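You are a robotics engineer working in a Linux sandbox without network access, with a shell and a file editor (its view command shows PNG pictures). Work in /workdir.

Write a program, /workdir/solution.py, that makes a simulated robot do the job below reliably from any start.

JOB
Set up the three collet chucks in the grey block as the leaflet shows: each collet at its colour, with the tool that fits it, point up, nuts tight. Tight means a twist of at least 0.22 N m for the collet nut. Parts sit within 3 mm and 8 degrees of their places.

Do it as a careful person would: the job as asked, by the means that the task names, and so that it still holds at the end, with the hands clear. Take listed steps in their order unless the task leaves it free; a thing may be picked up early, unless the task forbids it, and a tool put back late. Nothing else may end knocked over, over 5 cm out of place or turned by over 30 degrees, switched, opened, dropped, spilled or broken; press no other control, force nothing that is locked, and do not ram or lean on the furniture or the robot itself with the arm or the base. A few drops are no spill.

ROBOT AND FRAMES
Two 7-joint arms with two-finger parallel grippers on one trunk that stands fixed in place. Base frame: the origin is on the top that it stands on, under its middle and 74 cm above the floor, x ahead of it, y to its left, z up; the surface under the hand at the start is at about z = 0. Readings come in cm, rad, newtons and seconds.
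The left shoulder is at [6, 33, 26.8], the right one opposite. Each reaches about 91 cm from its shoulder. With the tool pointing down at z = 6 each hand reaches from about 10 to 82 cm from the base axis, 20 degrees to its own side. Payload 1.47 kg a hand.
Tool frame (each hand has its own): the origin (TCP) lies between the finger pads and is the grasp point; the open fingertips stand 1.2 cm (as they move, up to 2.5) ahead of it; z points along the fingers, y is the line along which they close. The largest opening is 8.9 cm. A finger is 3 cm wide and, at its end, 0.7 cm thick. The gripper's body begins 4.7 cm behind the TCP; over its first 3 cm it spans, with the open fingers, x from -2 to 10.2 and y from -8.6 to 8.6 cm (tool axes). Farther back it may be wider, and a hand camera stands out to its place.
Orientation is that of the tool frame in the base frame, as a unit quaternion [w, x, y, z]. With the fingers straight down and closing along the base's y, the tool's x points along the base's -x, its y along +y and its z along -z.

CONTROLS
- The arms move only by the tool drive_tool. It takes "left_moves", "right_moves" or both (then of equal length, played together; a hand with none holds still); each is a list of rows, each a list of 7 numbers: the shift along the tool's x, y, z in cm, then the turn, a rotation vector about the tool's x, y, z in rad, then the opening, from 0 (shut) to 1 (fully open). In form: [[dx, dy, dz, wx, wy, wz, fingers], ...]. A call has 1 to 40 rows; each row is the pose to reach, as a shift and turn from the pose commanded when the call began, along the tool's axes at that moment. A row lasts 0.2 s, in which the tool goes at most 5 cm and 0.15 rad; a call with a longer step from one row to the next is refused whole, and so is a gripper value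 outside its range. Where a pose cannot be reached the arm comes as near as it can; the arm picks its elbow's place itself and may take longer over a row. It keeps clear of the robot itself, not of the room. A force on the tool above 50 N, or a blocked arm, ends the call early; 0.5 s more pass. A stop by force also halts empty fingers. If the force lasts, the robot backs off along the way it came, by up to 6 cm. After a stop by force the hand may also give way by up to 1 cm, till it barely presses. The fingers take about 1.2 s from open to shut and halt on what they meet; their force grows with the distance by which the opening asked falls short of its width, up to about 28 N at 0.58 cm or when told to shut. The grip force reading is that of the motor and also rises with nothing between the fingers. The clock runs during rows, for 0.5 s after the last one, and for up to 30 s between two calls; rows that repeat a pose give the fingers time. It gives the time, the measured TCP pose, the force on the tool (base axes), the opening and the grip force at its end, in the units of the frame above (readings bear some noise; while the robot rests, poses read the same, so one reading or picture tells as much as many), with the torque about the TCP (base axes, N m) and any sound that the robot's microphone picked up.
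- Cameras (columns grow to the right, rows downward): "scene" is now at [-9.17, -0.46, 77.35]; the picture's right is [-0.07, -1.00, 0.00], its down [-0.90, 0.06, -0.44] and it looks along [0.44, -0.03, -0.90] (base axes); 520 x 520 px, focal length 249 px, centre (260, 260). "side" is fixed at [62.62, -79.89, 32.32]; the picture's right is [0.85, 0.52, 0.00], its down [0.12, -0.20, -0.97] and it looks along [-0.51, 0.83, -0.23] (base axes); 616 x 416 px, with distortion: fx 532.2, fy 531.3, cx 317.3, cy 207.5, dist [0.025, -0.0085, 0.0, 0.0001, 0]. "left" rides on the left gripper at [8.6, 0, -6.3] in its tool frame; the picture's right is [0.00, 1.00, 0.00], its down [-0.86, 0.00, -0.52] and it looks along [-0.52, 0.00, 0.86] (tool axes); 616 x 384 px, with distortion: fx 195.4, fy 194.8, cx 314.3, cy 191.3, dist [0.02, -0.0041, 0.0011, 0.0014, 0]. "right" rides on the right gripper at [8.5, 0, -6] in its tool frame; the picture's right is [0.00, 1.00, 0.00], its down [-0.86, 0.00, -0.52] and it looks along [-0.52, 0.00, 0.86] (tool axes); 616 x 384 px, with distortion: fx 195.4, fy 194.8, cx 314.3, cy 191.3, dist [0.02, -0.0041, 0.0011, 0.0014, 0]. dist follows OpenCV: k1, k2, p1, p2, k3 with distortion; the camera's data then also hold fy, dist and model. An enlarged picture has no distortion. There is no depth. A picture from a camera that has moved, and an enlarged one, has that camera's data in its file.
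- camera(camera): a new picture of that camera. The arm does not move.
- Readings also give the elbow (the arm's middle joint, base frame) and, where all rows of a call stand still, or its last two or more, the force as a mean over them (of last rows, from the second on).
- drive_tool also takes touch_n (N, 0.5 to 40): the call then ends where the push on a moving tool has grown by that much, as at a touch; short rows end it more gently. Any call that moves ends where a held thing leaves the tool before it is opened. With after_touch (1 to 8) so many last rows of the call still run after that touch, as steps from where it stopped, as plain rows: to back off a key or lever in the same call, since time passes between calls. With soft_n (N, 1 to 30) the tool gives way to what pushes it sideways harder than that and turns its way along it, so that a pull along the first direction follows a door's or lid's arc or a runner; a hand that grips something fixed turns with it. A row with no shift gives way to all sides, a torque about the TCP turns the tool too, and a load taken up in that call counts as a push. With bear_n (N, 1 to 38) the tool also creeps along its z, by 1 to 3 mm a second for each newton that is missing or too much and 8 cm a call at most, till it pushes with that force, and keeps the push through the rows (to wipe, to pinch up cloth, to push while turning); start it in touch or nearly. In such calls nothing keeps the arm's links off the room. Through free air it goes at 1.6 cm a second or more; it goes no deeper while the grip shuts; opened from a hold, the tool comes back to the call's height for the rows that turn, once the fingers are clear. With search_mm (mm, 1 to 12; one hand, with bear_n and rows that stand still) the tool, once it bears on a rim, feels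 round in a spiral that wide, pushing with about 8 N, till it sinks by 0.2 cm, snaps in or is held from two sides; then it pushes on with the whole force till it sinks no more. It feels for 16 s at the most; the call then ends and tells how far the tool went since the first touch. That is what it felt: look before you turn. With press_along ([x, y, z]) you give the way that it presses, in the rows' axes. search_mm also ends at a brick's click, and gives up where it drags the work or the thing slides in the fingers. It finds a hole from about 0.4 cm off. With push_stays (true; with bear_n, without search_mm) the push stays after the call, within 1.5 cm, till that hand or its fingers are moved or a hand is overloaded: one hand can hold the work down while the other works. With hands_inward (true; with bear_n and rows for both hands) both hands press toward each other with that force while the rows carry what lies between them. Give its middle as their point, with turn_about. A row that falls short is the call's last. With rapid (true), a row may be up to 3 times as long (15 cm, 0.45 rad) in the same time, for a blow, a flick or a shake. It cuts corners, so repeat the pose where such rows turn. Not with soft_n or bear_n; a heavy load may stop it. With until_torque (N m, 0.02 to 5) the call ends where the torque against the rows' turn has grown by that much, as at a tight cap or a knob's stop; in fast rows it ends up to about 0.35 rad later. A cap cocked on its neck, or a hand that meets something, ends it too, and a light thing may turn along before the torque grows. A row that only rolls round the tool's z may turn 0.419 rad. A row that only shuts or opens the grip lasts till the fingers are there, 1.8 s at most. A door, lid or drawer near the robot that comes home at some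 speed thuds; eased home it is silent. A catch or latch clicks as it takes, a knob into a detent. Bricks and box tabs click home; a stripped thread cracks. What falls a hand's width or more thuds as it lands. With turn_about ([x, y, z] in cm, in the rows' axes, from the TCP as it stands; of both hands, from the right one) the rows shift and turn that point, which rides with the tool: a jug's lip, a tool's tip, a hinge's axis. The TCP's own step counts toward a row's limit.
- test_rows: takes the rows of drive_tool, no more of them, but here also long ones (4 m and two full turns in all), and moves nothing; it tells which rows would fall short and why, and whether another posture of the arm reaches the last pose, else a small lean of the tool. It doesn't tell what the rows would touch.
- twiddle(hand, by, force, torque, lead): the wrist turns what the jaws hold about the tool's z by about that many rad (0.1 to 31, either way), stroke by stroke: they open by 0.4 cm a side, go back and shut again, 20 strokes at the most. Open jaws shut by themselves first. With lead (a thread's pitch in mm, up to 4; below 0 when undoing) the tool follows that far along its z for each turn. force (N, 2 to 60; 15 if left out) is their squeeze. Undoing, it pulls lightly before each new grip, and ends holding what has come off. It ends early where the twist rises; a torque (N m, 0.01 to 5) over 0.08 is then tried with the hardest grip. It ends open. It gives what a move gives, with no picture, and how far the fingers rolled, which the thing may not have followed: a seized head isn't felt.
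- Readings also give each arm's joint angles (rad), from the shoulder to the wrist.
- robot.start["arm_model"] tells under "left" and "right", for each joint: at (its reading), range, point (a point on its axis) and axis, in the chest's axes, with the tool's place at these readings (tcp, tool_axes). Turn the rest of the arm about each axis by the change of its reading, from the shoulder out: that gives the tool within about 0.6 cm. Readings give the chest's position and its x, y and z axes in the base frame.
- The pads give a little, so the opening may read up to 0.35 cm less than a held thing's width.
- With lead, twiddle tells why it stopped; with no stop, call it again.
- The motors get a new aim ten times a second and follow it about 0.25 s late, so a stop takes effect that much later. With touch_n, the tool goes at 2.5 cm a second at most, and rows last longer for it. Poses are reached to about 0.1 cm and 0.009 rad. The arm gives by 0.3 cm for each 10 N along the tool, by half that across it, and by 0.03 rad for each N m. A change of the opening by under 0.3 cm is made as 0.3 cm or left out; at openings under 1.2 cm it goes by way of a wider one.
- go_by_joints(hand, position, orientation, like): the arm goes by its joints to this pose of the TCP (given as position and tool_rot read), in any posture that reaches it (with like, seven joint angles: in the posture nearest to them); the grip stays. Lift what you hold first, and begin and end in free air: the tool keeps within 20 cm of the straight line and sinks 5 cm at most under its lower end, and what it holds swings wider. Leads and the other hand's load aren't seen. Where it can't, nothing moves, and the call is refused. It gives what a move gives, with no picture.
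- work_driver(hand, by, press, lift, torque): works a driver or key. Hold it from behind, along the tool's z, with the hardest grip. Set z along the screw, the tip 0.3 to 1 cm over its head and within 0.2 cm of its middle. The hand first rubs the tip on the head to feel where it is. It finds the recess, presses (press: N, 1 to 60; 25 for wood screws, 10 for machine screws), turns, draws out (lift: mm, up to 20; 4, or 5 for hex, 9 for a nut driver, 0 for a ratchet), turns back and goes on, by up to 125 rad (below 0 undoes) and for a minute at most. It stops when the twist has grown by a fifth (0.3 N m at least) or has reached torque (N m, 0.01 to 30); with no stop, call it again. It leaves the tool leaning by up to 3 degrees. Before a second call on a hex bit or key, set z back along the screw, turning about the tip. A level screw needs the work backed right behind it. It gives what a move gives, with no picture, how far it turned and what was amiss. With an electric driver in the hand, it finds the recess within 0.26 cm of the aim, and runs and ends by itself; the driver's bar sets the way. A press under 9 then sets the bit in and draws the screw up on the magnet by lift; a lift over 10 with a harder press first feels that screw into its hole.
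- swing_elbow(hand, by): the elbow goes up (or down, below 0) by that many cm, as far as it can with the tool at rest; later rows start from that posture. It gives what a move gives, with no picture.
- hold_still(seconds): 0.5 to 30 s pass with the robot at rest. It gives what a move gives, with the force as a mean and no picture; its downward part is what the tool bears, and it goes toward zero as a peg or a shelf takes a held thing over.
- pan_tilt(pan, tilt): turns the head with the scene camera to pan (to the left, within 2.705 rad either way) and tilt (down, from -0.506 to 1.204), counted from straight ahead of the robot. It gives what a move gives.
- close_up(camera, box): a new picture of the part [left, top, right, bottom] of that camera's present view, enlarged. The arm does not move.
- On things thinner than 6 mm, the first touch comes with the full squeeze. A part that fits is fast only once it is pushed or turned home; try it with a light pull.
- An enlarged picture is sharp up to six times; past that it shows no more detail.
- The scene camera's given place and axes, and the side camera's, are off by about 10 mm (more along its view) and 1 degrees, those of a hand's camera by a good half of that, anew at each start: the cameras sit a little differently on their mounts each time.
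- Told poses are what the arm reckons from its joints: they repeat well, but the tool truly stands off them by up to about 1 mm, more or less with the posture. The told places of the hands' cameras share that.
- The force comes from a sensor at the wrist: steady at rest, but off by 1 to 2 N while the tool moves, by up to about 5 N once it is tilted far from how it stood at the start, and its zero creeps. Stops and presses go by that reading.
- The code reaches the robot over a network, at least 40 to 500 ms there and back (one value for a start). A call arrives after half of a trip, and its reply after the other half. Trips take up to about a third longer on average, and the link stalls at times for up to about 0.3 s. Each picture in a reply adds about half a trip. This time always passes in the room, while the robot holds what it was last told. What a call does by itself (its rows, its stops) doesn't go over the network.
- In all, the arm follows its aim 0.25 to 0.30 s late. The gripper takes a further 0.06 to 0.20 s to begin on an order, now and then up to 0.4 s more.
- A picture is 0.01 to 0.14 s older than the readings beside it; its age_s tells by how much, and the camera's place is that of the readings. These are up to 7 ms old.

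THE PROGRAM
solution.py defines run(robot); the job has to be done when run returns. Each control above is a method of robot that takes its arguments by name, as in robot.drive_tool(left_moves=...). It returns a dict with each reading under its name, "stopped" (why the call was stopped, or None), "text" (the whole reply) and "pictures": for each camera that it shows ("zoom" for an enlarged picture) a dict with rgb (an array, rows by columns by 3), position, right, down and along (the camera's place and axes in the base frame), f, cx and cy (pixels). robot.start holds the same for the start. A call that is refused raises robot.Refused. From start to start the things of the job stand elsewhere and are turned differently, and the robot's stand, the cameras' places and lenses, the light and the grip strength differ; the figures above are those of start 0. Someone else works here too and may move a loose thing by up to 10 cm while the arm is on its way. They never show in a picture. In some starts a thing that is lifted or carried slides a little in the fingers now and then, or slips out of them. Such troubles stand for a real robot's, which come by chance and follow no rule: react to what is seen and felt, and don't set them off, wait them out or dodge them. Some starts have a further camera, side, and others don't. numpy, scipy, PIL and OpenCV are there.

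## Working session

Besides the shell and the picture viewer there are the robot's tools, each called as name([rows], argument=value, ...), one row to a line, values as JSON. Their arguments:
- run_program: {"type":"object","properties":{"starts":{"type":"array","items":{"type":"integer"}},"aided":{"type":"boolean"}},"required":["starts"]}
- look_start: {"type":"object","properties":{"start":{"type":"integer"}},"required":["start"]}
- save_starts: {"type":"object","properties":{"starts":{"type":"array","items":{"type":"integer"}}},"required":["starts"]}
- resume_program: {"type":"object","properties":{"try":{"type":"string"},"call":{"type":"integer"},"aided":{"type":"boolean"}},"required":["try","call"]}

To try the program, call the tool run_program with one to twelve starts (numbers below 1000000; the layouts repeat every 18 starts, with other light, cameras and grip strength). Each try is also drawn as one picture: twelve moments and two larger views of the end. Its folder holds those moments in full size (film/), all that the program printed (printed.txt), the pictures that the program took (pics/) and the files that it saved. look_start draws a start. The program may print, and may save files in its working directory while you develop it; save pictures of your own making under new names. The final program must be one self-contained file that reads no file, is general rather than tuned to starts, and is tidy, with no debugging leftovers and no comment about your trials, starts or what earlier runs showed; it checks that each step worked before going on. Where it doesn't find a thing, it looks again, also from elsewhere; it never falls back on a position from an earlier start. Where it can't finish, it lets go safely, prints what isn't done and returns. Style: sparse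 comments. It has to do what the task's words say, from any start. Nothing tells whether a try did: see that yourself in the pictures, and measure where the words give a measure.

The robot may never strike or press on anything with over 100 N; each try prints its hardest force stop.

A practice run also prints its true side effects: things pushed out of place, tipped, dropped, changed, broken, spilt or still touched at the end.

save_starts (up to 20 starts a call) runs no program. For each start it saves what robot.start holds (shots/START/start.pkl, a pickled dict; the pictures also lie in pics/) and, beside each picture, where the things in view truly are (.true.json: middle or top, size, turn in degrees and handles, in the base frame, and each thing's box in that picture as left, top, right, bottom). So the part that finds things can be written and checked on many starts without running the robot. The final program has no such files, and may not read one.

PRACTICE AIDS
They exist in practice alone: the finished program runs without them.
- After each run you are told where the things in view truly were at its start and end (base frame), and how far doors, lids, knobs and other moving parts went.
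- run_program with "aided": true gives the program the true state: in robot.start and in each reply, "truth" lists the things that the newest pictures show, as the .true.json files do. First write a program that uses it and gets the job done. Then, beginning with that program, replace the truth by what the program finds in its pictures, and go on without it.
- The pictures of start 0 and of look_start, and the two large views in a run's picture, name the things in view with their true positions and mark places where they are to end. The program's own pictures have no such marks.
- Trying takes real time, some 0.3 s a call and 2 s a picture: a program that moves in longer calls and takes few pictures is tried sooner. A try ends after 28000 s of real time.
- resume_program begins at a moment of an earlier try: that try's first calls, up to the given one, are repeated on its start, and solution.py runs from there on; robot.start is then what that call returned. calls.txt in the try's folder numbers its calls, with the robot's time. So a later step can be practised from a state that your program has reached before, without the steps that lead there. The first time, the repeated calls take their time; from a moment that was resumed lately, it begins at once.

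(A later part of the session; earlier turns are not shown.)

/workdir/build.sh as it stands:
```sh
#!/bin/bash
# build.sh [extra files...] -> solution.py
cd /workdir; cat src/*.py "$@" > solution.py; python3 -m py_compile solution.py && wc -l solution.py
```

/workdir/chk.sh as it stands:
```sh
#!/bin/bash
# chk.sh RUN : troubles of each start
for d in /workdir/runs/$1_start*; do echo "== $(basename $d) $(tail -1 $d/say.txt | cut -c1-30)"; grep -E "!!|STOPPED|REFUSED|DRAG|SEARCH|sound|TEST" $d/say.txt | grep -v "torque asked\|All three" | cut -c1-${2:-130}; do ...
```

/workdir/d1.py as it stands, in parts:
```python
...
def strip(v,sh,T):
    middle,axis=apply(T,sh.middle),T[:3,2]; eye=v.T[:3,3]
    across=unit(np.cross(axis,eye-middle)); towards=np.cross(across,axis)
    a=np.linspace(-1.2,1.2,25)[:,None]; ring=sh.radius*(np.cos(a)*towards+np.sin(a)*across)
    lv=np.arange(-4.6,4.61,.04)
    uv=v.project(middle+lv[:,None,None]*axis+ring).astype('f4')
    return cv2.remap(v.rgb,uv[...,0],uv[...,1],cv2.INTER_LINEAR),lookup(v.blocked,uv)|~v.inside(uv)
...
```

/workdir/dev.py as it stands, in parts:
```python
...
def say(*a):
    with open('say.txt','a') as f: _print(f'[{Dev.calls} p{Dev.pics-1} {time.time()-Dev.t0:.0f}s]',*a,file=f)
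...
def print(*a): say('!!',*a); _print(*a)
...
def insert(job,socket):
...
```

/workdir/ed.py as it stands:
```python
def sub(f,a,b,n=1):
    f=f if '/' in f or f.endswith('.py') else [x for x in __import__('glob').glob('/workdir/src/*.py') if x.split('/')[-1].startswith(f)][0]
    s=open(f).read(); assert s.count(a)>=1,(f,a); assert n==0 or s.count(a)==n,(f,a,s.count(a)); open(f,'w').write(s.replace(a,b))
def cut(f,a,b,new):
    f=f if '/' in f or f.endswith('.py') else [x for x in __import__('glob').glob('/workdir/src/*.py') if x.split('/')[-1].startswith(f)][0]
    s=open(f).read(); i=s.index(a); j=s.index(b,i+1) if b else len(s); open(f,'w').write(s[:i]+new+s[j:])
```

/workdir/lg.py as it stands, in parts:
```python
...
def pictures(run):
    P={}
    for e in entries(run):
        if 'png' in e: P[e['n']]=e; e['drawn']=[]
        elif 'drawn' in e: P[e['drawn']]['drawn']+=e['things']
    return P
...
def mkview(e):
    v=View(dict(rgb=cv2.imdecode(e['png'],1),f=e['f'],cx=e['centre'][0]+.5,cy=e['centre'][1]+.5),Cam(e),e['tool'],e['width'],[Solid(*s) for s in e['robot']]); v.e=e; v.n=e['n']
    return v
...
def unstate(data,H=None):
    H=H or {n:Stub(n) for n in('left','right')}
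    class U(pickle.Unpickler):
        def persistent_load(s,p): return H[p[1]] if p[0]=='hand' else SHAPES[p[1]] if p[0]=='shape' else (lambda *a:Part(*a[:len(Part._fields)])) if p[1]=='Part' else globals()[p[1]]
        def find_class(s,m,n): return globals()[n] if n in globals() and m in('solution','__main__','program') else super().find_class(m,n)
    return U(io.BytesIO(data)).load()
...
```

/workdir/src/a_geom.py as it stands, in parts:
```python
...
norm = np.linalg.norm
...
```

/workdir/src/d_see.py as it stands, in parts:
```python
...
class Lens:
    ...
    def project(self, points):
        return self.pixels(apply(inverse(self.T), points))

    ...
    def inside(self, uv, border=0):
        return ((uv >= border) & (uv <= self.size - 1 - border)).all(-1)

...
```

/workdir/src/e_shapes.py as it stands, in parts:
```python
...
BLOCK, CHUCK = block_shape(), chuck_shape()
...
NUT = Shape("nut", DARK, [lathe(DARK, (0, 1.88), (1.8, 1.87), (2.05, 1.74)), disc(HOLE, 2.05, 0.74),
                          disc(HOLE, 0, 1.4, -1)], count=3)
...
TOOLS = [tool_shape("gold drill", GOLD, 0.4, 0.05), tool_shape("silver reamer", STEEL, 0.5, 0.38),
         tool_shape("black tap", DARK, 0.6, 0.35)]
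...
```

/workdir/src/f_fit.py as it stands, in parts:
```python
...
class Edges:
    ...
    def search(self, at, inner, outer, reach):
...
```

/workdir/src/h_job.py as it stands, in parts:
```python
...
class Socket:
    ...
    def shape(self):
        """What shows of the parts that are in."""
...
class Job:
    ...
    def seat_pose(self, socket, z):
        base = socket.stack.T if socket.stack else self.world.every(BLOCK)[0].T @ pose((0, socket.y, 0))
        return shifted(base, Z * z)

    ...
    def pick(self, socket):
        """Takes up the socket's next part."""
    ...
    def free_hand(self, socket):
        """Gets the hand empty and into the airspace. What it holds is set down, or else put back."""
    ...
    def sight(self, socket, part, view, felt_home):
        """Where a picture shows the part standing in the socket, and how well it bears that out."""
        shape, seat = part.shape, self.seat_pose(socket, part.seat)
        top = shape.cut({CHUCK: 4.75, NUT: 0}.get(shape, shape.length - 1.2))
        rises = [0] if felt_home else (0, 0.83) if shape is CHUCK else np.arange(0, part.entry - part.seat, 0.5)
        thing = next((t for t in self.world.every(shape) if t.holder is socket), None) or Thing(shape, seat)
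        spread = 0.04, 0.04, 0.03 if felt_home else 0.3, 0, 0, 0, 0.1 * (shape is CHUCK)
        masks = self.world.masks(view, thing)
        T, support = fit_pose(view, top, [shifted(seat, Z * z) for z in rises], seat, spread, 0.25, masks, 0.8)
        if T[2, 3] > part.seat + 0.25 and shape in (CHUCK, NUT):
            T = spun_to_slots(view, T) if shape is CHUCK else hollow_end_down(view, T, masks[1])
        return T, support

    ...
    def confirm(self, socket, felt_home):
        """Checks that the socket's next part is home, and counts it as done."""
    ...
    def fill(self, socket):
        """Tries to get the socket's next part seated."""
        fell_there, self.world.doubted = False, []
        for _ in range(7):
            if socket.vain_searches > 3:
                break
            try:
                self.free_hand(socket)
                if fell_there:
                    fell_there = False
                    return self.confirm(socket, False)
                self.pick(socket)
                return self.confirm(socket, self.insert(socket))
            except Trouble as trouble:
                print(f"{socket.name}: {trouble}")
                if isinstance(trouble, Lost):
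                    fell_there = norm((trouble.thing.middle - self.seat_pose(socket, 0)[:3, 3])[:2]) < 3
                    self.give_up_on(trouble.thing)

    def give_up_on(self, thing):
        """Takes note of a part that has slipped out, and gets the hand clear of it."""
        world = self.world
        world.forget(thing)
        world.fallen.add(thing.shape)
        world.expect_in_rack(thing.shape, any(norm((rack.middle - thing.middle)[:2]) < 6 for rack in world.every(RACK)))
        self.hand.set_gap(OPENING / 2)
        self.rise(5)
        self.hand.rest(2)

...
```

```bash
cd /workdir; ./chk.sh 046 150 | head -90
```

```text
== 046_start411 [292 p69 1033s] end
[133 p33 376s] STOPPED drive_tool stopped in row 3 (right hand): it sank and bears again, or is held from two sides; the commanded pose is now the mea
[133 p33 376s] SEARCH [7.98, 68.07, 31.84] [27.04, -11.83, 13.04] ['the right tool went since the first touch: [0.04, -0.41, -2.39]', 'stopped in row 
[191 p48 498s] !! red: the nut is not where it was
[230 p56 667s] STOPPED drive_tool stopped in row 5 (right hand): the held thing left the tool; the commanded pose is now the measured one 3.6 0.36
[231 p56 668s] !! blue: the nut slipped out of the fingers
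== 046_start413 [283 p69 929s] end
== 046_start414 [323 p73 1095s] end
[47 p11 143s] !! red: the chuck stands too high
[117 p27 307s] !! blue: the blue collet is not where it was
[119 p27 309s] REFUSED go_by_joints [ 19.7 -36.4  28.2] it found no way there; nothing moved
[120 p27 309s] REFUSED go_by_joints [ 19.7 -36.4  28.2] it found no way there; nothing moved
[121 p27 309s] REFUSED go_by_joints [ 19.7 -36.4  28.2] it found no way there; nothing moved
[122 p27 309s] REFUSED go_by_joints [ 19.7 -36.4  28.2] it found no way there; nothing moved
[123 p27 310s] REFUSED go_by_joints [ 19.7 -36.4  28.2] it found no way there; nothing moved
[214 p49 505s] SEARCH [7.89, 67.96, 31.85] [27.07, -4.82, 14.59] ['the right tool went since the first touch: [-0.06, 0.13, -0.12]'] None
== 046_start415 [291 p68 972s] end
[258 p61 776s] !! yellow: the nut is not where it was
== 046_start416 [282 p68 1023s] end
== 046_start417 [301 p69 1170s] end
[36 p9 135s] REFUSED go_by_joints [ -4.2 -95.4  41.6] it found no way there; nothing moved
[215 p50 625s] SEARCH [8.08, 67.99, 31.94] [22.3, -37.25, 14.66] ['the right tool went since the first touch: [0.16, 0.09, -0.01]'] None
[261 p61 821s] REFUSED go_by_joints [ 22.1 -29.9  20.5] it found no way there; nothing moved
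[262 p61 822s] REFUSED go_by_joints [ 22.1 -29.9  20.5] it found no way there; nothing moved
== 046_start418 [334 p73 1135s] end
[183 p42 496s] STOPPED drive_tool stopped in row 10 (right hand): the held thing left the tool; the commanded pose is now the measured one 8.88 0.0
[184 p42 498s] !! yellow: the black tap slipped out of the fingers
[195 p45 511s] !! yellow: the black tap stands too high
[203 p45 521s] !! yellow: the fingers did not close on the black tap
[233 p52 578s] STOPPED drive_tool stopped in row 6 (right hand): the held thing left the tool; the commanded pose is now the measured one 8.88 1.08
[234 p52 579s] !! red: the nut slipped out of the fingers
[273 p60 750s] STOPPED drive_tool stopped in row 12 (right hand): the held thing left the tool; the commanded pose is now the measured one 8.88 0.0
[274 p60 751s] !! blue: the nut slipped out of the fingers
== 046_start419 [390 p81 1289s] end
[113 p29 294s] STOPPED drive_tool stopped in row 7 (left hand): the held thing left the tool; the commanded pose is now the measured one 0.0 8.85
[114 p29 296s] !! blue: the blue collet slipped out of the fingers
[118 p29 301s] REFUSED go_by_joints [  5.4 -15.2  30.5] it found no way there; nothing moved
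[119 p29 302s] TEST (row 2: the arm would meet the other arm; short by 6.0 cm and 0.0 rad; another posture of the arm reaches the last pose)
[120 p29 302s] REFUSED go_by_joints [  5.4 -15.2  30.5] it found no way there; nothing moved
[139 p30 329s] TEST (row 1: the arm would meet the robot's body; short by 63.1 cm and 0.279 rad; another posture of the arm reaches the last pose)
[141 p30 331s] REFUSED go_by_joints [  8.3 -15.7  14.7] it found no way there; nothing moved
[152 p32 357s] !! blue: the blue collet has to be taken anew for the blue place
[172 p36 439s] SEARCH [8.01, 68.0, 32.01] [24.77, 5.29, 12.81] ['the right tool went since the first touch: [-0.38, -0.13, -0.05]'] None
[216 p47 532s] STOPPED drive_tool stopped in row 7 (right hand): the held thing left the tool; the commanded pose is now the measured one 8.88 0.0
[217 p47 533s] !! blue: the silver reamer slipped out of the fingers
[325 p70 984s] STOPPED drive_tool stopped in row 9 (right hand): the held thing left the tool; the commanded pose is now the measured one 8.88 0.0
[326 p70 986s] !! yellow: the nut slipped out of the fingers
[337 p72 1004s] !! yellow: a part has been moved
[351 p74 1061s] !! yellow: the nut has to be taken anew for the yellow place
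== 046_start420 [305 p74 1064s] end
[62 p17 177s] !! red: the chuck is not where it was
[157 p39 398s] REFUSED go_by_joints [  4.6 -19.2  17.1] it found no way there; nothing moved
== 046_start421 [356 p79 1142s] end
[89 p22 236s] !! red: the chuck stands too high
[173 p37 432s] TEST (row 1: the arm would meet the robot's body; short by 72.1 cm and 1.431 rad; another posture of the arm reaches the last pose)
== 046_start422 [298 p71 952s] end
== 046_start423 [330 p76 1060s] end
[54 p15 152s] STOPPED drive_tool stopped in row 8 (left hand): the held thing left the tool; the commanded pose is now the measured one 0.0 8.89
[55 p15 153s] !! red: the chuck slipped out of the fingers
[108 p26 279s] STOPPED drive_tool stopped in row 30 (left hand): the held thing left the tool; the commanded pose is now the measured one 0.0 8.89
[109 p26 280s] !! yellow: the chuck slipped out of the fingers
[156 p37 372s] !! yellow: the yellow collet is not where it was
[166 p39 388s] REFUSED go_by_joints [ 20.1 -29.4  17.1] it found no way there; nothing moved
[268 p63 697s] STOPPED drive_tool stopped in row 8 (right hand): the held thing left the tool; the commanded pose is now the measured one 3.46 0.0
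[269 p63 698s] !! blue: the nut slipped out of the fingers
```

```bash
cd /workdir; sed -n '/fill yellow 2/,/fill red 3/p' runs/046_start418/say.txt | cut -c1-180; python3 lg.py 046_418:42,43,44,45,46,47 cols=3 gamma=0.8
```

```text
[172 p40 474s] ===== fill yellow 2
[174 p40 481s] go approach right [ 45.3 -49.7   8.5] yaw 30 pitch 0 cost 0.0
[176 p41 482s] observe eye [ 37. -54.  26.] missing []
[178 p42 486s]  refine drill block sup 1.00 [ 44.26 -54.31  -0.  ] 
[183 p42 496s] STOPPED drive_tool stopped in row 10 (right hand): the held thing left the tool; the commanded pose is now the measured one 8.88 0.0
[183 p42 496s] ['heard: thud']
[184 p42 498s] !! yellow: the black tap slipped out of the fingers
[188 p43 502s]  SIGHT False black tap sup 0.22 dz 0.87 true-est [ 18.99   7.38 -11.27] tilt 90/0.0
[190 p43 504s] go look right [ 27.1 -36.4  25.3] yaw 90 pitch -15 cost 0.5
[192 p44 506s]  SIGHT False black tap sup 0.60 dz 3.61 true-est [ 19.37   7.34 -14.01] tilt 90/0.0
[194 p44 510s] go look right [ 27.  -28.4  25.3] yaw -90 pitch -15 cost 0.5
[195 p45 511s]  SIGHT False black tap sup 0.00 dz -0.00 true-est [ 19.06   7.35 -10.4 ] tilt 90/0.0
[195 p45 511s] !! yellow: the black tap stands too high
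[198 p45 514s] go approach right [ 26.9 -32.3  18.5] yaw -150 pitch -15 cost 0.4
[203 p45 521s] !! yellow: the fingers did not close on the black tap
[205 p45 525s] go look right [ 28.1 -24.6  27.2] yaw 90 pitch 15 cost 2.2
[207 p46 527s]  refine grey block sup 0.89 [ 27.12 -25.11  -0.  ] 
[207 p46 529s] observe eye [ 28. -32.  36.] missing []
[209 p46 533s] go approach right [ 45.2 -21.9   3.1] yaw 103 pitch 30 cost 3.6
[211 p47 535s] observe eye [ 46. -27.  25.] missing []
[213 p48 539s]  refine black tap sup 0.81 [ 47.04 -29.44   0.6 ] true-est [-0.03  0.03 -0.  ] tilt 90/90.0
[214 p48 541s]  feel False tcp [ 45.43 -21.64   2.97] foot None F [-1.2, 0.1, 2.5] w 2.76
[218 p48 552s] go insert right [ 27.7 -34.7  17.6] yaw 107 pitch -60 cost 0.0
[219 p49 552s]  fit black tap sup 0.95 foot [ 26.95 -32.04  14.71] d [-0.17  0.    0.42] deg [ 0.  -2.1 -0.1]
[219 p49 552s]  GRIP prior true-est [-0.06  0.04  0.05] tilt 1/0.2 | post true-est [-0.06  0.04  0.01] tilt 1/0.2
[219 p49 553s]  fit stack sup 0.72 foot [ 27.11 -32.63  -0.  ] d [ 0.06 -0.18  0.  ] deg [ 0.   0.  -0.1]
[220 p49 560s]  feel False tcp [ 27.72 -34.78  14.57] foot [ 27.04 -32.47   6.58] F [-0.5, -1.4, -0.6] w 1.16
[223 p50 563s]  SIGHT True black tap sup 0.81 dz -0.13 true-est [-0.05 -0.02  0.13] tilt 1/0.0
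[223 p50 563s] ===== fill red 3
```

View /workdir/v/a.png

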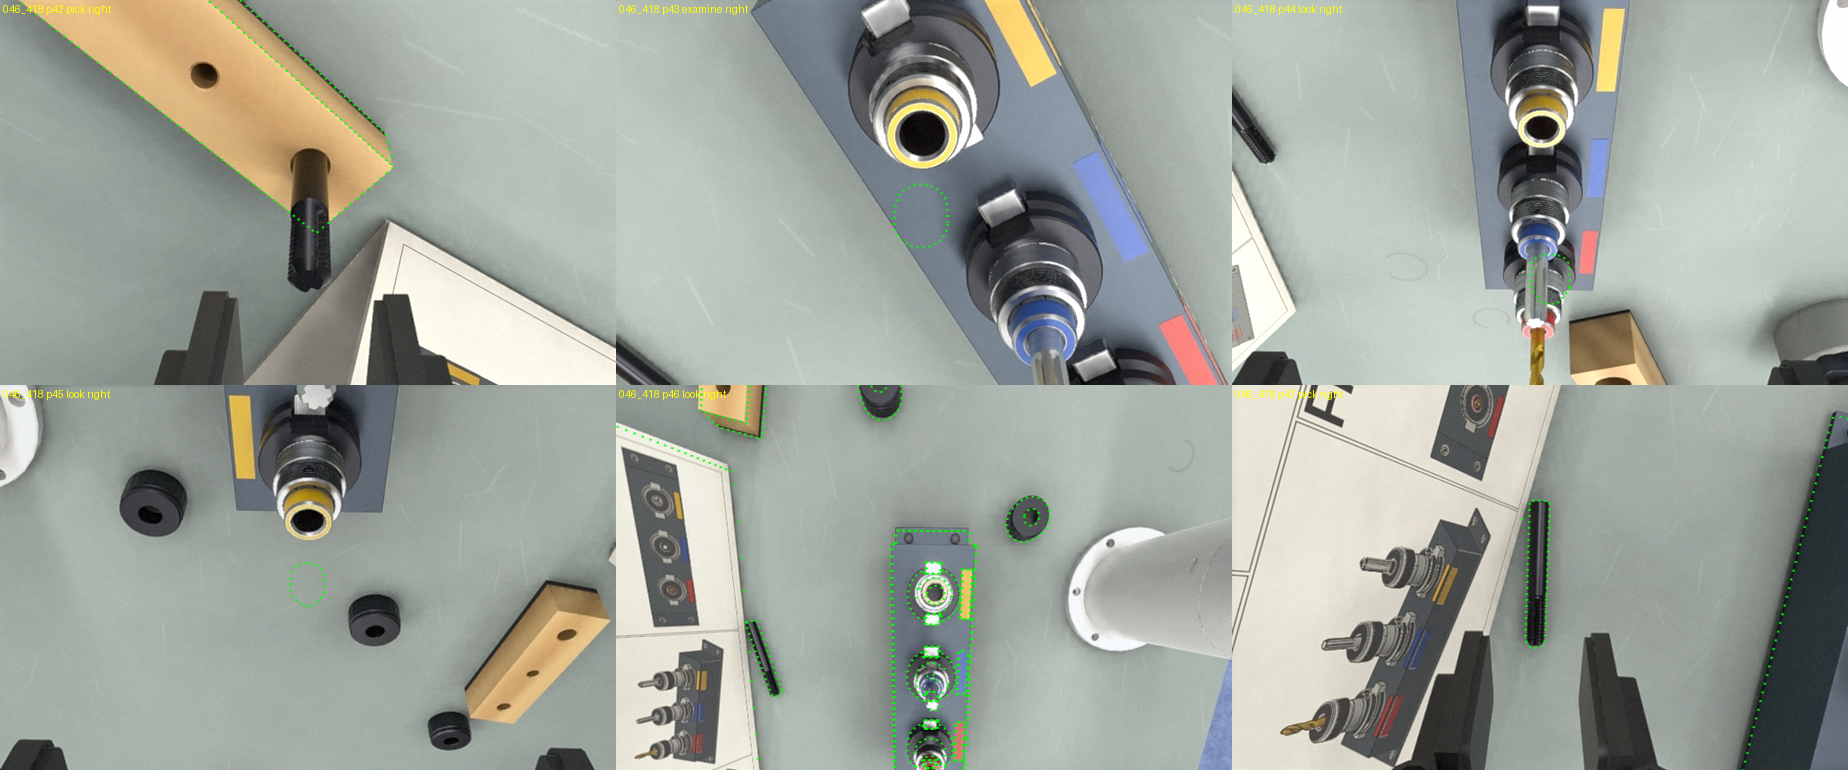

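View /workdir/runs/046_start421/film.png

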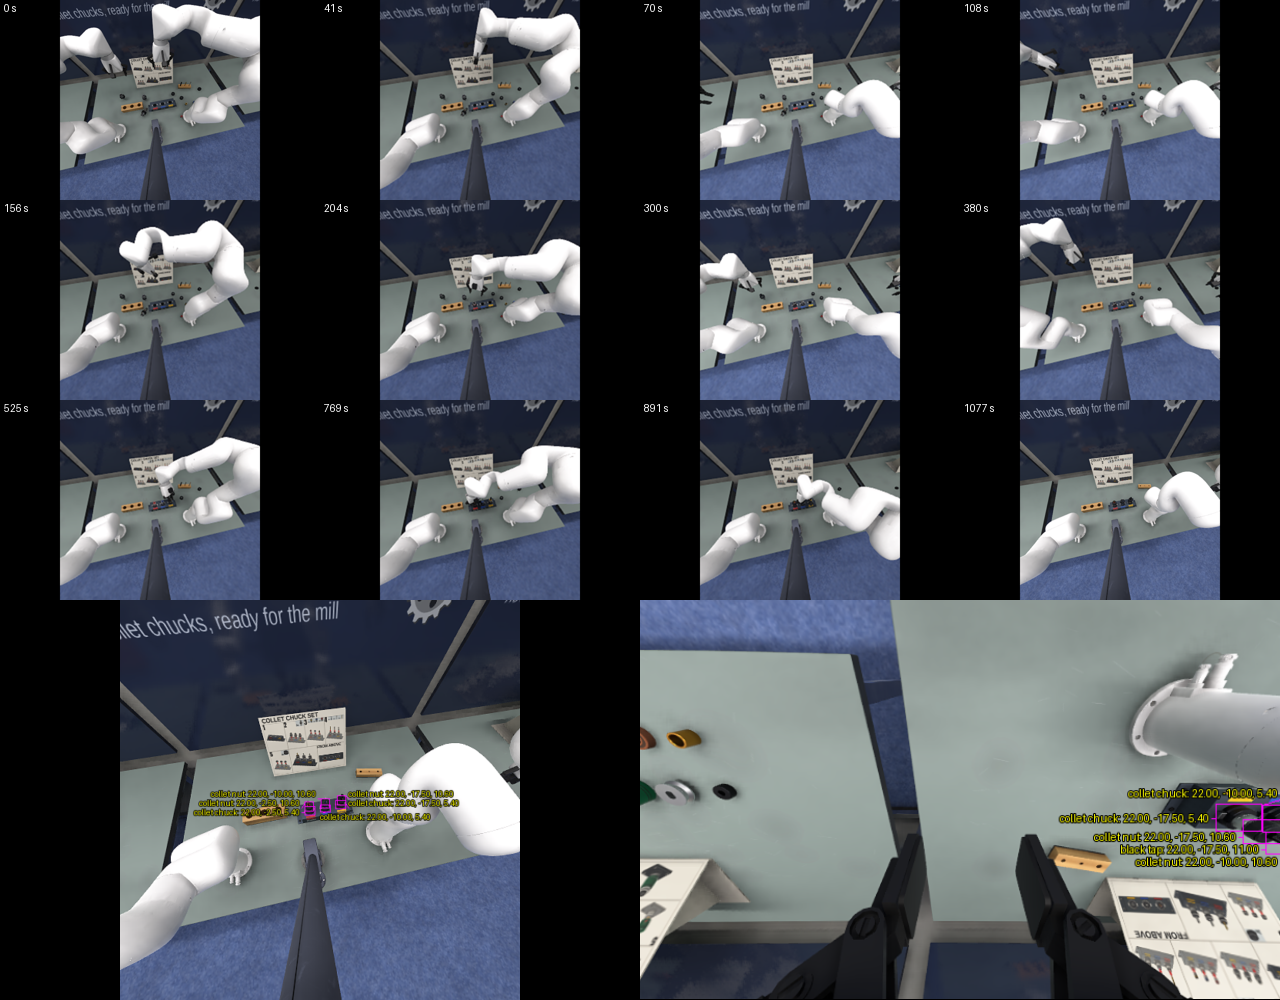

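```bash
cd /workdir; cat > q.py <<'EOF'
import glob,re,numpy as np,collections
C=collections.defaultdict(list)
for f in sorted(glob.glob('runs/0[34]*_start*/say.txt')):
    if int(f[5:8])<34: continue
    for l in open(f):
        m=re.search(r'\[(\d+) p(\d+).*SIGHT (\w+) (.*) sup ([\d.]+) dz (\S+) (?:true-est \[(.*?)\])?',l)
        if not m: continue
        e=np.array(m[7].split(),float) if m[7] else None
        there='unseen' if e is None else 'there' if np.hypot(*e[:2])<1 else 'absent'
        name=m[4].split()[-1]; name='tool' if name in('drill','reamer','tap') else name
        s,dz=float(m[5]),float(m[6])
        C[there,name,m[3]].append(s)
        if there!='there' and s>.45 or there=='there' and s>.6 and abs(e[2])>.3: print(f[5:18],l.strip()[:120])
for k in sorted(C): print(k,len(C[k]),np.percentile(C[k],[0,5,25,50,95,100]).round(2))
EOF
python3 q.py
```

```text
037_start201/ [134 p30 531s]  SIGHT False yellow collet sup 0.72 dz 0.40 true-est [-0.08 -0.01 -0.35] tilt 1/0.0
037_start219/ [975 p76 1742s]  SIGHT False yellow collet sup 0.65 dz 0.61 true-est [ 0.    0.   -0.56] tilt 1/0.0
037_start237/ [189 p43 617s]  SIGHT False yellow collet sup 0.67 dz 0.73 true-est [ 0.02 -0.04 -0.68] tilt 1/0.0
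037_start237/ [193 p44 624s]  SIGHT False yellow collet sup 0.80 dz -0.26 true-est [ 0.12 -0.03  0.31] tilt 1/0.0
040_start255/ [156 p36 492s]  SIGHT False yellow collet sup 0.70 dz 0.50 true-est [ 0.02 -0.11 -0.45] tilt 0/0.0
040_start273/ [151 p35 482s]  SIGHT False yellow collet sup 0.64 dz 0.67 true-est [ 0.02 -0.01 -0.62] tilt 0/0.0
040_start291/ [154 p36 510s]  SIGHT False yellow collet sup 0.75 dz 0.38 true-est [-0.05  0.01 -0.33] tilt 1/0.0
043_start401/ [192 p41 428s]  SIGHT False blue collet sup 0.68 dz 0.51 true-est [ 0.01  0.09 -0.46] tilt 1/0.0
043_start404/ [282 p64 617s]  SIGHT True nut sup 0.81 dz 0.02 true-est [  7.51 -13.8  -10.11] tilt 0/0.0
043_start404/ [291 p66 723s]  SIGHT False nut sup 0.69 dz 0.06 true-est [  7.42 -13.77  -9.65] tilt 0/0.0
043_start404/ [589 p123 1776s]  SIGHT False nut sup 0.61 dz 1.53 true-est [-0.05  0.23 -0.32] tilt 179/0.0
043_start404/ [853 p171 2389s]  SIGHT False nut sup 0.68 dz 1.63 true-est [ 0.17  0.14 -0.41] tilt 179/0.0
044_start404/ [304 p2 659s]  SIGHT False nut sup 0.72 dz 0.08
045_start409/ [413 p0 853s]  SIGHT False nut sup 0.63 dz 3.59 true-est [ 0.02  0.21 -0.33] tilt 179/180.0
046_start418/ [192 p44 506s]  SIGHT False black tap sup 0.60 dz 3.61 true-est [ 19.37   7.34 -14.01] tilt 90/0.0
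('absent', 'nut', 'False') 5 [0.21 0.22 0.26 0.26 0.61 0.69]
('absent', 'nut', 'True') 1 [0.81 0.81 0.81 0.81 0.81 0.81]
('absent', 'tool', 'False') 3 [0.   0.02 0.11 0.22 0.56 0.6 ]
('there', 'chuck', 'False') 73 [0.47 0.51 0.61 0.69 0.87 0.92]
('there', 'chuck', 'True') 125 [0.33 0.72 0.79 0.84 0.9  0.94]
('there', 'collet', 'False') 48 [0.22 0.65 0.72 0.8  0.95 0.97]
('there', 'collet', 'True') 103 [0.66 0.7  0.82 0.87 0.98 1.  ]
('there', 'nut', 'False') 343 [0.31 0.47 0.6  0.66 0.84 0.86]
('there', 'nut', 'True') 139 [0.71 0.77 0.8  0.83 0.9  0.98]
('there', 'tool', 'False') 6 [0.2  0.3  0.63 0.7  0.98 1.  ]
('there', 'tool', 'True') 154 [0.14 0.33 0.71 0.8  0.91 1.  ]
('unseen', 'nut', 'False') 1 [0.72 0.72 0.72 0.72 0.72 0.72]
```

```bash
cd /workdir; cat > q.py <<'EOF'
import glob,re,numpy as np,collections
C=collections.Counter()
for f in sorted(glob.glob('runs/0[34]*_start*/say.txt')):
    if int(f[5:8])<31: continue
    seq=[]
    for l in list(open(f))+['=====']:
        m=re.search(r'\[(\d+) p(\d+).*SIGHT (\w+) (.*) sup ([\d.]+) dz (\S+) (?:true-est \[(.*?)\])?',l)
        if m: seq.append(m)
        elif ('=====' in l or '!!' in l) and seq:
            if '!!' not in l or 'All three' in l:
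                C[seq[0][4],len(seq)]+=1
                if len(seq)>2: print(f[5:18],seq[0][2],seq[0][4],[(s[3],s[5],s[6]) for s in seq])
            elif 'not in its' in l: print('NOT',f[5:18],seq[0][2],seq[0][4],[(s[3],s[5],s[6],s[7]) for s in seq])
            seq=[]
for k in sorted(C): print(k,C[k])
EOF
python3 q.py
```

```text
031_start100/ 53 black tap [('True', '0.35', '0.09'), ('True', '0.54', '0.04'), ('False', '0.93', '0.13')]
031_start109/ 48 black tap [('True', '0.20', '0.00'), ('True', '0.53', '0.05'), ('False', '0.69', '-0.01')]
037_start201/ 35 gold drill [('True', '0.50', '-0.07'), ('True', '0.57', '-0.02'), ('False', '0.20', '0.07'), ('False', '0.90', '-0.11')]
040_start250/ 66 black tap [('True', '0.25', '0.00'), ('True', '0.20', '0.00'), ('False', '1.00', '0.09')]
043_start404/ 54 black tap [('True', '0.40', '0.00'), ('True', '0.50', '0.05'), ('False', '0.62', '-0.09')]
NOT 043_start404/ 205 nut [('False', '0.33', '-0.16', '0.14 0.13 1.46'), ('False', '0.31', '0.73', '-0.05  0.09  0.57'), ('False', '0.32', '3.63', ' 0.03  0.17 -2.33'), ('False', '0.32', '0.44', '-0.02  0.13  0.87')]
NOT 044_start404/ 6 nut [('False', '0.31', '0.47', '-0.08  7.5  -0.95'), ('False', '0.21', '0.90', ' 0.05  7.5  -1.38'), ('False', '0.26', '0.87', '-0.03  7.52 -1.36'), ('False', '0.26', '2.90', '-0.01  7.51 -3.39')]
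('black tap', 1) 45
('black tap', 2) 14
('black tap', 3) 4
('blue collet', 1) 62
('blue collet', 2) 3
('chuck', 1) 198
('chuck', 2) 4
('gold drill', 1) 63
('gold drill', 4) 1
('nut', 1) 373
('red collet', 1) 64
('red collet', 2) 1
('silver reamer', 1) 64
('yellow collet', 1) 55
('yellow collet', 2) 9
```

```bash
cd /workdir; python3 lg.py 037_201:35,36,37 040_250:66,67,68 043_404:54,55,56 cols=3 gamma=0.8
```

```text
(no output)
```

View /workdir/v/a.png

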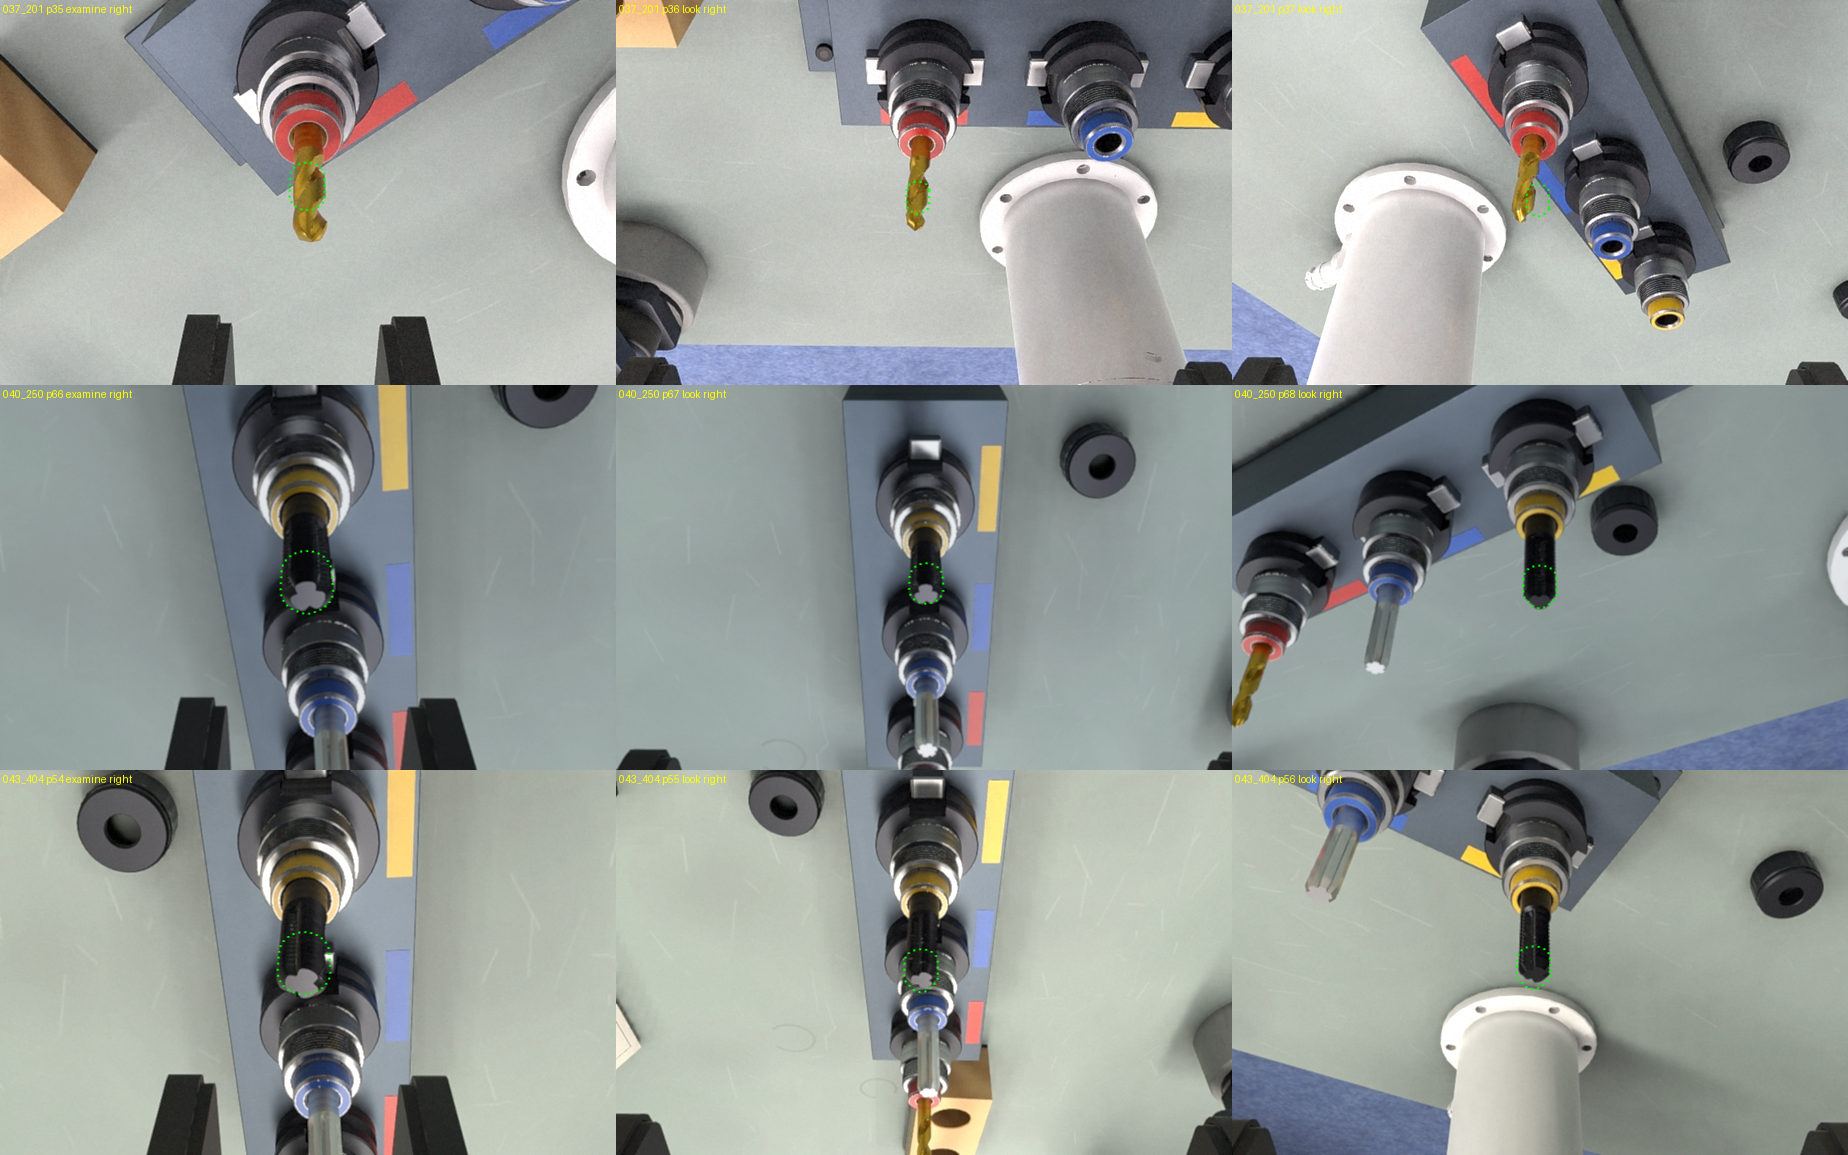

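```bash
cd /workdir; sed -n '/fill red 2/,/fill blue 2/p' runs/037_start201/say.txt | cut -c1-180; grep -h "SIGHT.*drill" runs/046*/say.txt | cut -c1-120; cat src/e_shapes.py | sed -n 75,146p
```

```text
[138 p31 537s] ===== fill red 2
[140 p31 555s] go approach right [ 41.2 -52.9   8.5] yaw 105 pitch 0 cost 0.0
[142 p32 559s] observe eye [ 44. -62.  26.] missing []
[144 p33 564s]  refine drill block sup 1.00 [ 41.16 -53.31   0.  ] 
[149 p33 579s] go insert right [ 22.  -22.4  17.6] yaw 143 pitch -0 cost 0.0
[150 p34 581s]  fit gold drill sup 0.99 foot [ 21.8  -22.34  14.4 ] d [-0.15 -0.01  0.2 ] deg [ 0.1  1.3 -0. ]
[150 p34 581s]  GRIP prior true-est [ 0.18 -0.04 -0.  ] tilt 0/0.3 | post true-est [ 0.2  -0.04 -0.01] tilt 0/0.3
[150 p34 581s]  fit stack sup 0.61 foot [ 21.91 -22.37  -0.  ] d [-0.07  0.05  0.  ] deg [0.  0.  0.5]
[151 p34 585s]  feel False tcp [ 22.02 -22.38  19.09] foot [ 22.05 -22.34  11.08] F [-0.1, 0.0, 0.1] w 0.81
[152 p34 620s] SEARCH [7.99, 67.94, 31.96] [21.53, -22.14, 14.55] ['the right tool went since the first touch: [-0.45, 0.19, -0.08]'] None
[155 p35 625s]  SIGHT True gold drill sup 0.50 dz -0.07 true-est [-0.28  0.11  0.07] tilt 5/0.0
[157 p35 627s] go look right [ 26.6 -22.5  25.8] yaw 180 pitch -15 cost 0.5
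[159 p36 630s]  SIGHT True gold drill sup 0.57 dz -0.02 true-est [-0.15 -0.21  0.02] tilt 5/0.0
[161 p36 633s] go look right [ 24.4 -18.4  25.8] yaw -120 pitch -15 cost 0.5
[162 p37 634s]  SIGHT False gold drill sup 0.20 dz 0.07 true-est [-0.14 -0.02 -0.07] tilt 5/0.0
[164 p37 637s] go look right [ 19.7 -18.3  25.8] yaw -60 pitch -15 cost 0.5
[165 p38 638s]  SIGHT False gold drill sup 0.90 dz -0.11 true-est [0.11 0.12 0.11] tilt 5/0.0
[165 p38 638s] ===== fill blue 2
[153 p38 419s]  SIGHT True gold drill sup 0.86 dz 0.00 true-est [-0.06  0.04 -0.  ] tilt 0/0.0
[168 p43 387s]  SIGHT True gold drill sup 0.83 dz -0.04 true-est [0.04 0.03 0.04] tilt 0/0.0
[200 p46 445s]  SIGHT True gold drill sup 0.83 dz -0.02 true-est [ 0.07 -0.07  0.02] tilt 0/0.0
[166 p39 414s]  SIGHT True gold drill sup 0.83 dz -0.02 true-est [-0.15  0.07  0.02] tilt 0/0.0
[165 p41 426s]  SIGHT True gold drill sup 0.83 dz -0.03 true-est [0.   0.01 0.03] tilt 0/0.0
[185 p43 511s]  SIGHT True gold drill sup 0.83 dz -0.02 true-est [ 0.05 -0.04  0.02] tilt 0/0.0
[156 p36 433s]  SIGHT True gold drill sup 0.83 dz 0.01 true-est [-0.11 -0.08 -0.01] tilt 1/0.0
[207 p45 518s]  SIGHT True gold drill sup 0.82 dz -0.03 true-est [-0.07 -0.02  0.03] tilt 0/0.0
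[189 p47 468s]  SIGHT True gold drill sup 0.86 dz 0.01 true-est [ 0.08 -0.02 -0.01] tilt 1/0.0
[244 p53 567s]  SIGHT True gold drill sup 0.83 dz 0.03 true-est [-0.04  0.03 -0.03] tilt 1/0.0
[178 p44 405s]  SIGHT True gold drill sup 0.86 dz 0.02 true-est [-0.05  0.1  -0.02] tilt 0/0.0
[199 p47 458s]  SIGHT True gold drill sup 0.83 dz 0.01 true-est [-0.03  0.04 -0.01] tilt 0/0.0
    def end_for_end(self, T):
        return T @ pose(Z * self.length, rot(X * np.pi))

    def settled(self, T, floor=0.0):
        return shifted(T, Z * (floor - apply(T, self.corners)[:, 2].min()))


BLOCK_TOP, SOCKETS = 5.36, (7.5, 0, -7.5)
CARRIER_PITCH, RACK_PITCH = 6.8, 4.8


def block_shape():
    pieces = [box(SLATE, (-3.82, 3.82), (-end, end), (0, top)) for end, top in ((13.9, 0.4), (11.78, BLOCK_TOP))]
    for colour, y in zip((RED, BLUE, YELLOW), SOCKETS):
        label = (y - 2.23, y + 2.23)
        pieces += [box(colour, (-3.61, -2.645), label, [BLOCK_TOP], Z), box(colour, [-3.82], label, (3.65, 4.95), -X)]
        pieces += [box(BRIGHT, (-0.67, 0.67), (y + side * 1.77, y + side * 2.72), [BLOCK_TOP + 0.82], Z)
                   for side in (-1, 1)]
    bulk = (0.3, (3.82, 13.9, 0.3)), (2.7, (3.82, 11.8, 2.7)), (5.6, (0.7, 10.3, 0.6))
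    return Shape("grey block", BLUE, pieces, [(pose(z * Z), half) for z, half in bulk])


def chuck_shape():
    wing = np.linspace(-1, 1, 21) * np.arccos(0.805 / 2.3)
    flange = [(DARK, np.array([(side * 2.3 * np.cos(a), 2.3 * np.sin(a), z) for a in wing for z in (4.8, 6.7)]), None)
              for side in (-1, 1)] + [box(DARK, (-0.9, 0.9), (-1.63, 1.63), (4.8, 6.7))]
    nose = [lathe(DARK, (6.7, 1.51), (7, 1.51)), lathe(STEEL, (7, 1.51), (8.3, 1.51)),
            lathe(STEEL, (8.3, 1.37), (9.45, 1.34), (9.6, 1.23))]
    return Shape("chuck", DARK, [lathe(STEEL, (0, 0.88), (4.8, 1.58)), *flange, *nose], count=3)


def collet_shape(name, colour, bore):
    return Shape(name, colour, [lathe(STEEL, (0, 0.87), (0.7, 1), (2.45, 1)), lathe(colour, (2.45, 1), (3.27, 1)),
                                lathe(STEEL, (3.27, 0.98), (3.4, 0.88)), disc(colour, 3.4, 0.86),
                                disc(STEEL, 3.4, bore + 0.17), disc(HOLE, 3.4, bore + 0.06)])


def tool_shape(name, material, radius, tip):
    face = [disc(BRIGHT, 8.8, tip)] * (material == STEEL)
    return Shape(name, material, [lathe(material, (0, radius), (8.4, radius), (8.8, tip)), *face])


def wooden_shape(name, half, pitch, hole):
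    x, y, z = half
    return Shape(name, WOOD, [box(FLANK, (-x, x), (-y, y), (0.25, 2 * z)), box(WOOD, (-x, x), (-y, y), [2 * z], Z)]
                 + [disc(HOLE, 2 * z, hole, y=k * pitch) for k in (-1, 0, 1) if hole], [(pose((0, 0, z)), half)])


def fingers_shape(width):
    tip, pad = tip_reach(width) - 0.228, 0.497 * width
    layers = (1.383, 0, 0.22, 3.48, -0.105), (1.638, 0.22, 0.687, 3.5, 0), (0.836, 0.687, 1.38, 3.5, 0.89)
    pieces = [box(DARK, (-x, x), (side * (pad + inner), side * (pad + outer)), (tip - back, tip - front))
              for side in (-1, 1) for x, inner, outer, back, front in layers]
    return Shape("fingers", DARK, pieces, bulk=[None])


BLOCK, CHUCK = block_shape(), chuck_shape()
LYING_CHUCK = Shape("lying chuck", DARK, CHUCK.pieces + [disc(DARK, 9.6, 1.05)])
CARRIER = wooden_shape("chuck carrier", (2.9, 10, 2.7), CARRIER_PITCH, 1.62)
RACK = wooden_shape("drill block", (2, 7, 1.5), RACK_PITCH, 0)
TOPS = {BLOCK: (3.8, 11.8, BLOCK_TOP), CARRIER: (2.9, 10, 5.4), RACK: (2, 7, 3)}
LEAFLET = Shape("leaflet", PAPER,
                [(PAPER, np.array([(x, y, z) for x, z in ((-9.65, 0), (4.3, 26.4)) for y in (-21, 21)]), None)],
                [(pose((-0.9, 0, 12.3), rot(Y * 0.486)), (2, 21, 15)), (pose((4, 0, 8)), (6, 21, 8))])
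BORE = Shape("empty hole", HOLE, [disc(HOLE, 2.5, 0.42)], bulk=[None])
NUT = Shape("nut", DARK, [lathe(DARK, (0, 1.88), (1.8, 1.87), (2.05, 1.74)), disc(HOLE, 2.05, 0.74),
                          disc(HOLE, 0, 1.4, -1)], count=3)
COLLETS = [collet_shape("red collet", RED, 0.42), collet_shape("blue collet", BLUE, 0.52),
           collet_shape("yellow collet", YELLOW, 0.62)]
TOOLS = [tool_shape("gold drill", GOLD, 0.4, 0.05), tool_shape("silver reamer", STEEL, 0.5, 0.38),
         tool_shape("black tap", DARK, 0.6, 0.35)]
ALIKE = [[BLOCK], [LEAFLET], [CARRIER, RACK], [NUT, CHUCK, TOOLS[2]]] + [[shape] for shape in COLLETS + TOOLS[:2]]
```

```bash
cd /workdir; cp -r src old/src_ctx11a; cat > q.py <<'EOF'
from ed import *
sub('h_job','''        top = shape.cut({CHUCK: 4.75, NUT: 0}.get(shape, shape.length - 1.2))
''','''        shown = 3.5 if felt_home and shape in TOOLS else 1.2
        top = shape.cut({CHUCK: 4.75, NUT: 0}.get(shape, shape.length - shown))
''')
cut('h_job','        fell_there, self.world.doubted = False, []','    def give_up_on','''        may_be_in, self.world.doubted = False, []
        for _ in range(7):
            searches = socket.vain_searches
            if searches > 3:
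                break
            try:
                self.free_hand(socket)
                if may_be_in:
                    return self.confirm(socket, False)
                self.pick(socket)
                return self.confirm(socket, self.insert(socket))
            except Trouble as trouble:
                print(f"{socket.name}: {trouble}")
                may_be_in = socket.vain_searches > searches
                if isinstance(trouble, Lost):
                    may_be_in = norm((trouble.thing.middle - self.seat_pose(socket, 0)[:3, 3])[:2]) < 3
                    self.give_up_on(trouble.thing)

''')
EOF
python3 q.py; cat > sb.py <<'EOF'
# sight benchmark for tools: present (felt home) and absent (same picture, shifted to an empty socket)
from lg import *
import collections
C=collections.defaultdict(list)
for d in sorted(glob.glob('/workdir/runs/04[036]*_start*')):
    run=d.split('/')[-1].replace('start','')
    for n,e in pictures(run).items():
        if not e['tag'].startswith('examine'): continue
        st,_=unstate(e['state']); j=object.__new__(Job); j.__dict__.update(st)
        s=next((s for s in j.sockets if s.filled==2 and any(t.holder is s and t.shape in TOOLS for t in j.world.things)),None)
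        if not s: continue
        v=mkview(e); T,sup=j.sight(s,s.part,v,True); C[s.name].append(sup)
        if sup<.6: print(run,n,s.name,round(sup,2))
        k=j.sockets.index(s)
        if k<2 and j.sockets[k+1].filled==2:
            o=j.sockets[k+1]
            if v.inside(v.project(j.seat_pose(o,14)[:3,3]),10): C['absent',o.name].append(j.sight(o,o.part,v,True)[1])
for k in C: print(k,len(C[k]),np.percentile(C[k],[0,5,25,50,95,100]))
EOF
python3 sb.py
```

```text
046_414 54 yellow 0.59
red 35 [0.69 0.76 0.78 0.81 0.87 0.88]
('absent', 'blue') 3 [0.1  0.12 0.18 0.26 0.41 0.42]
blue 35 [0.75 0.77 0.78 0.81 0.9  0.92]
yellow 35 [0.59 0.63 0.76 0.85 0.99 1.  ]
('absent', 'yellow') 2 [0.   0.   0.01 0.02 0.05 0.05]
```

```bash
cd /workdir; ./build.sh dev.py
```

```text
2304 solution.py
```

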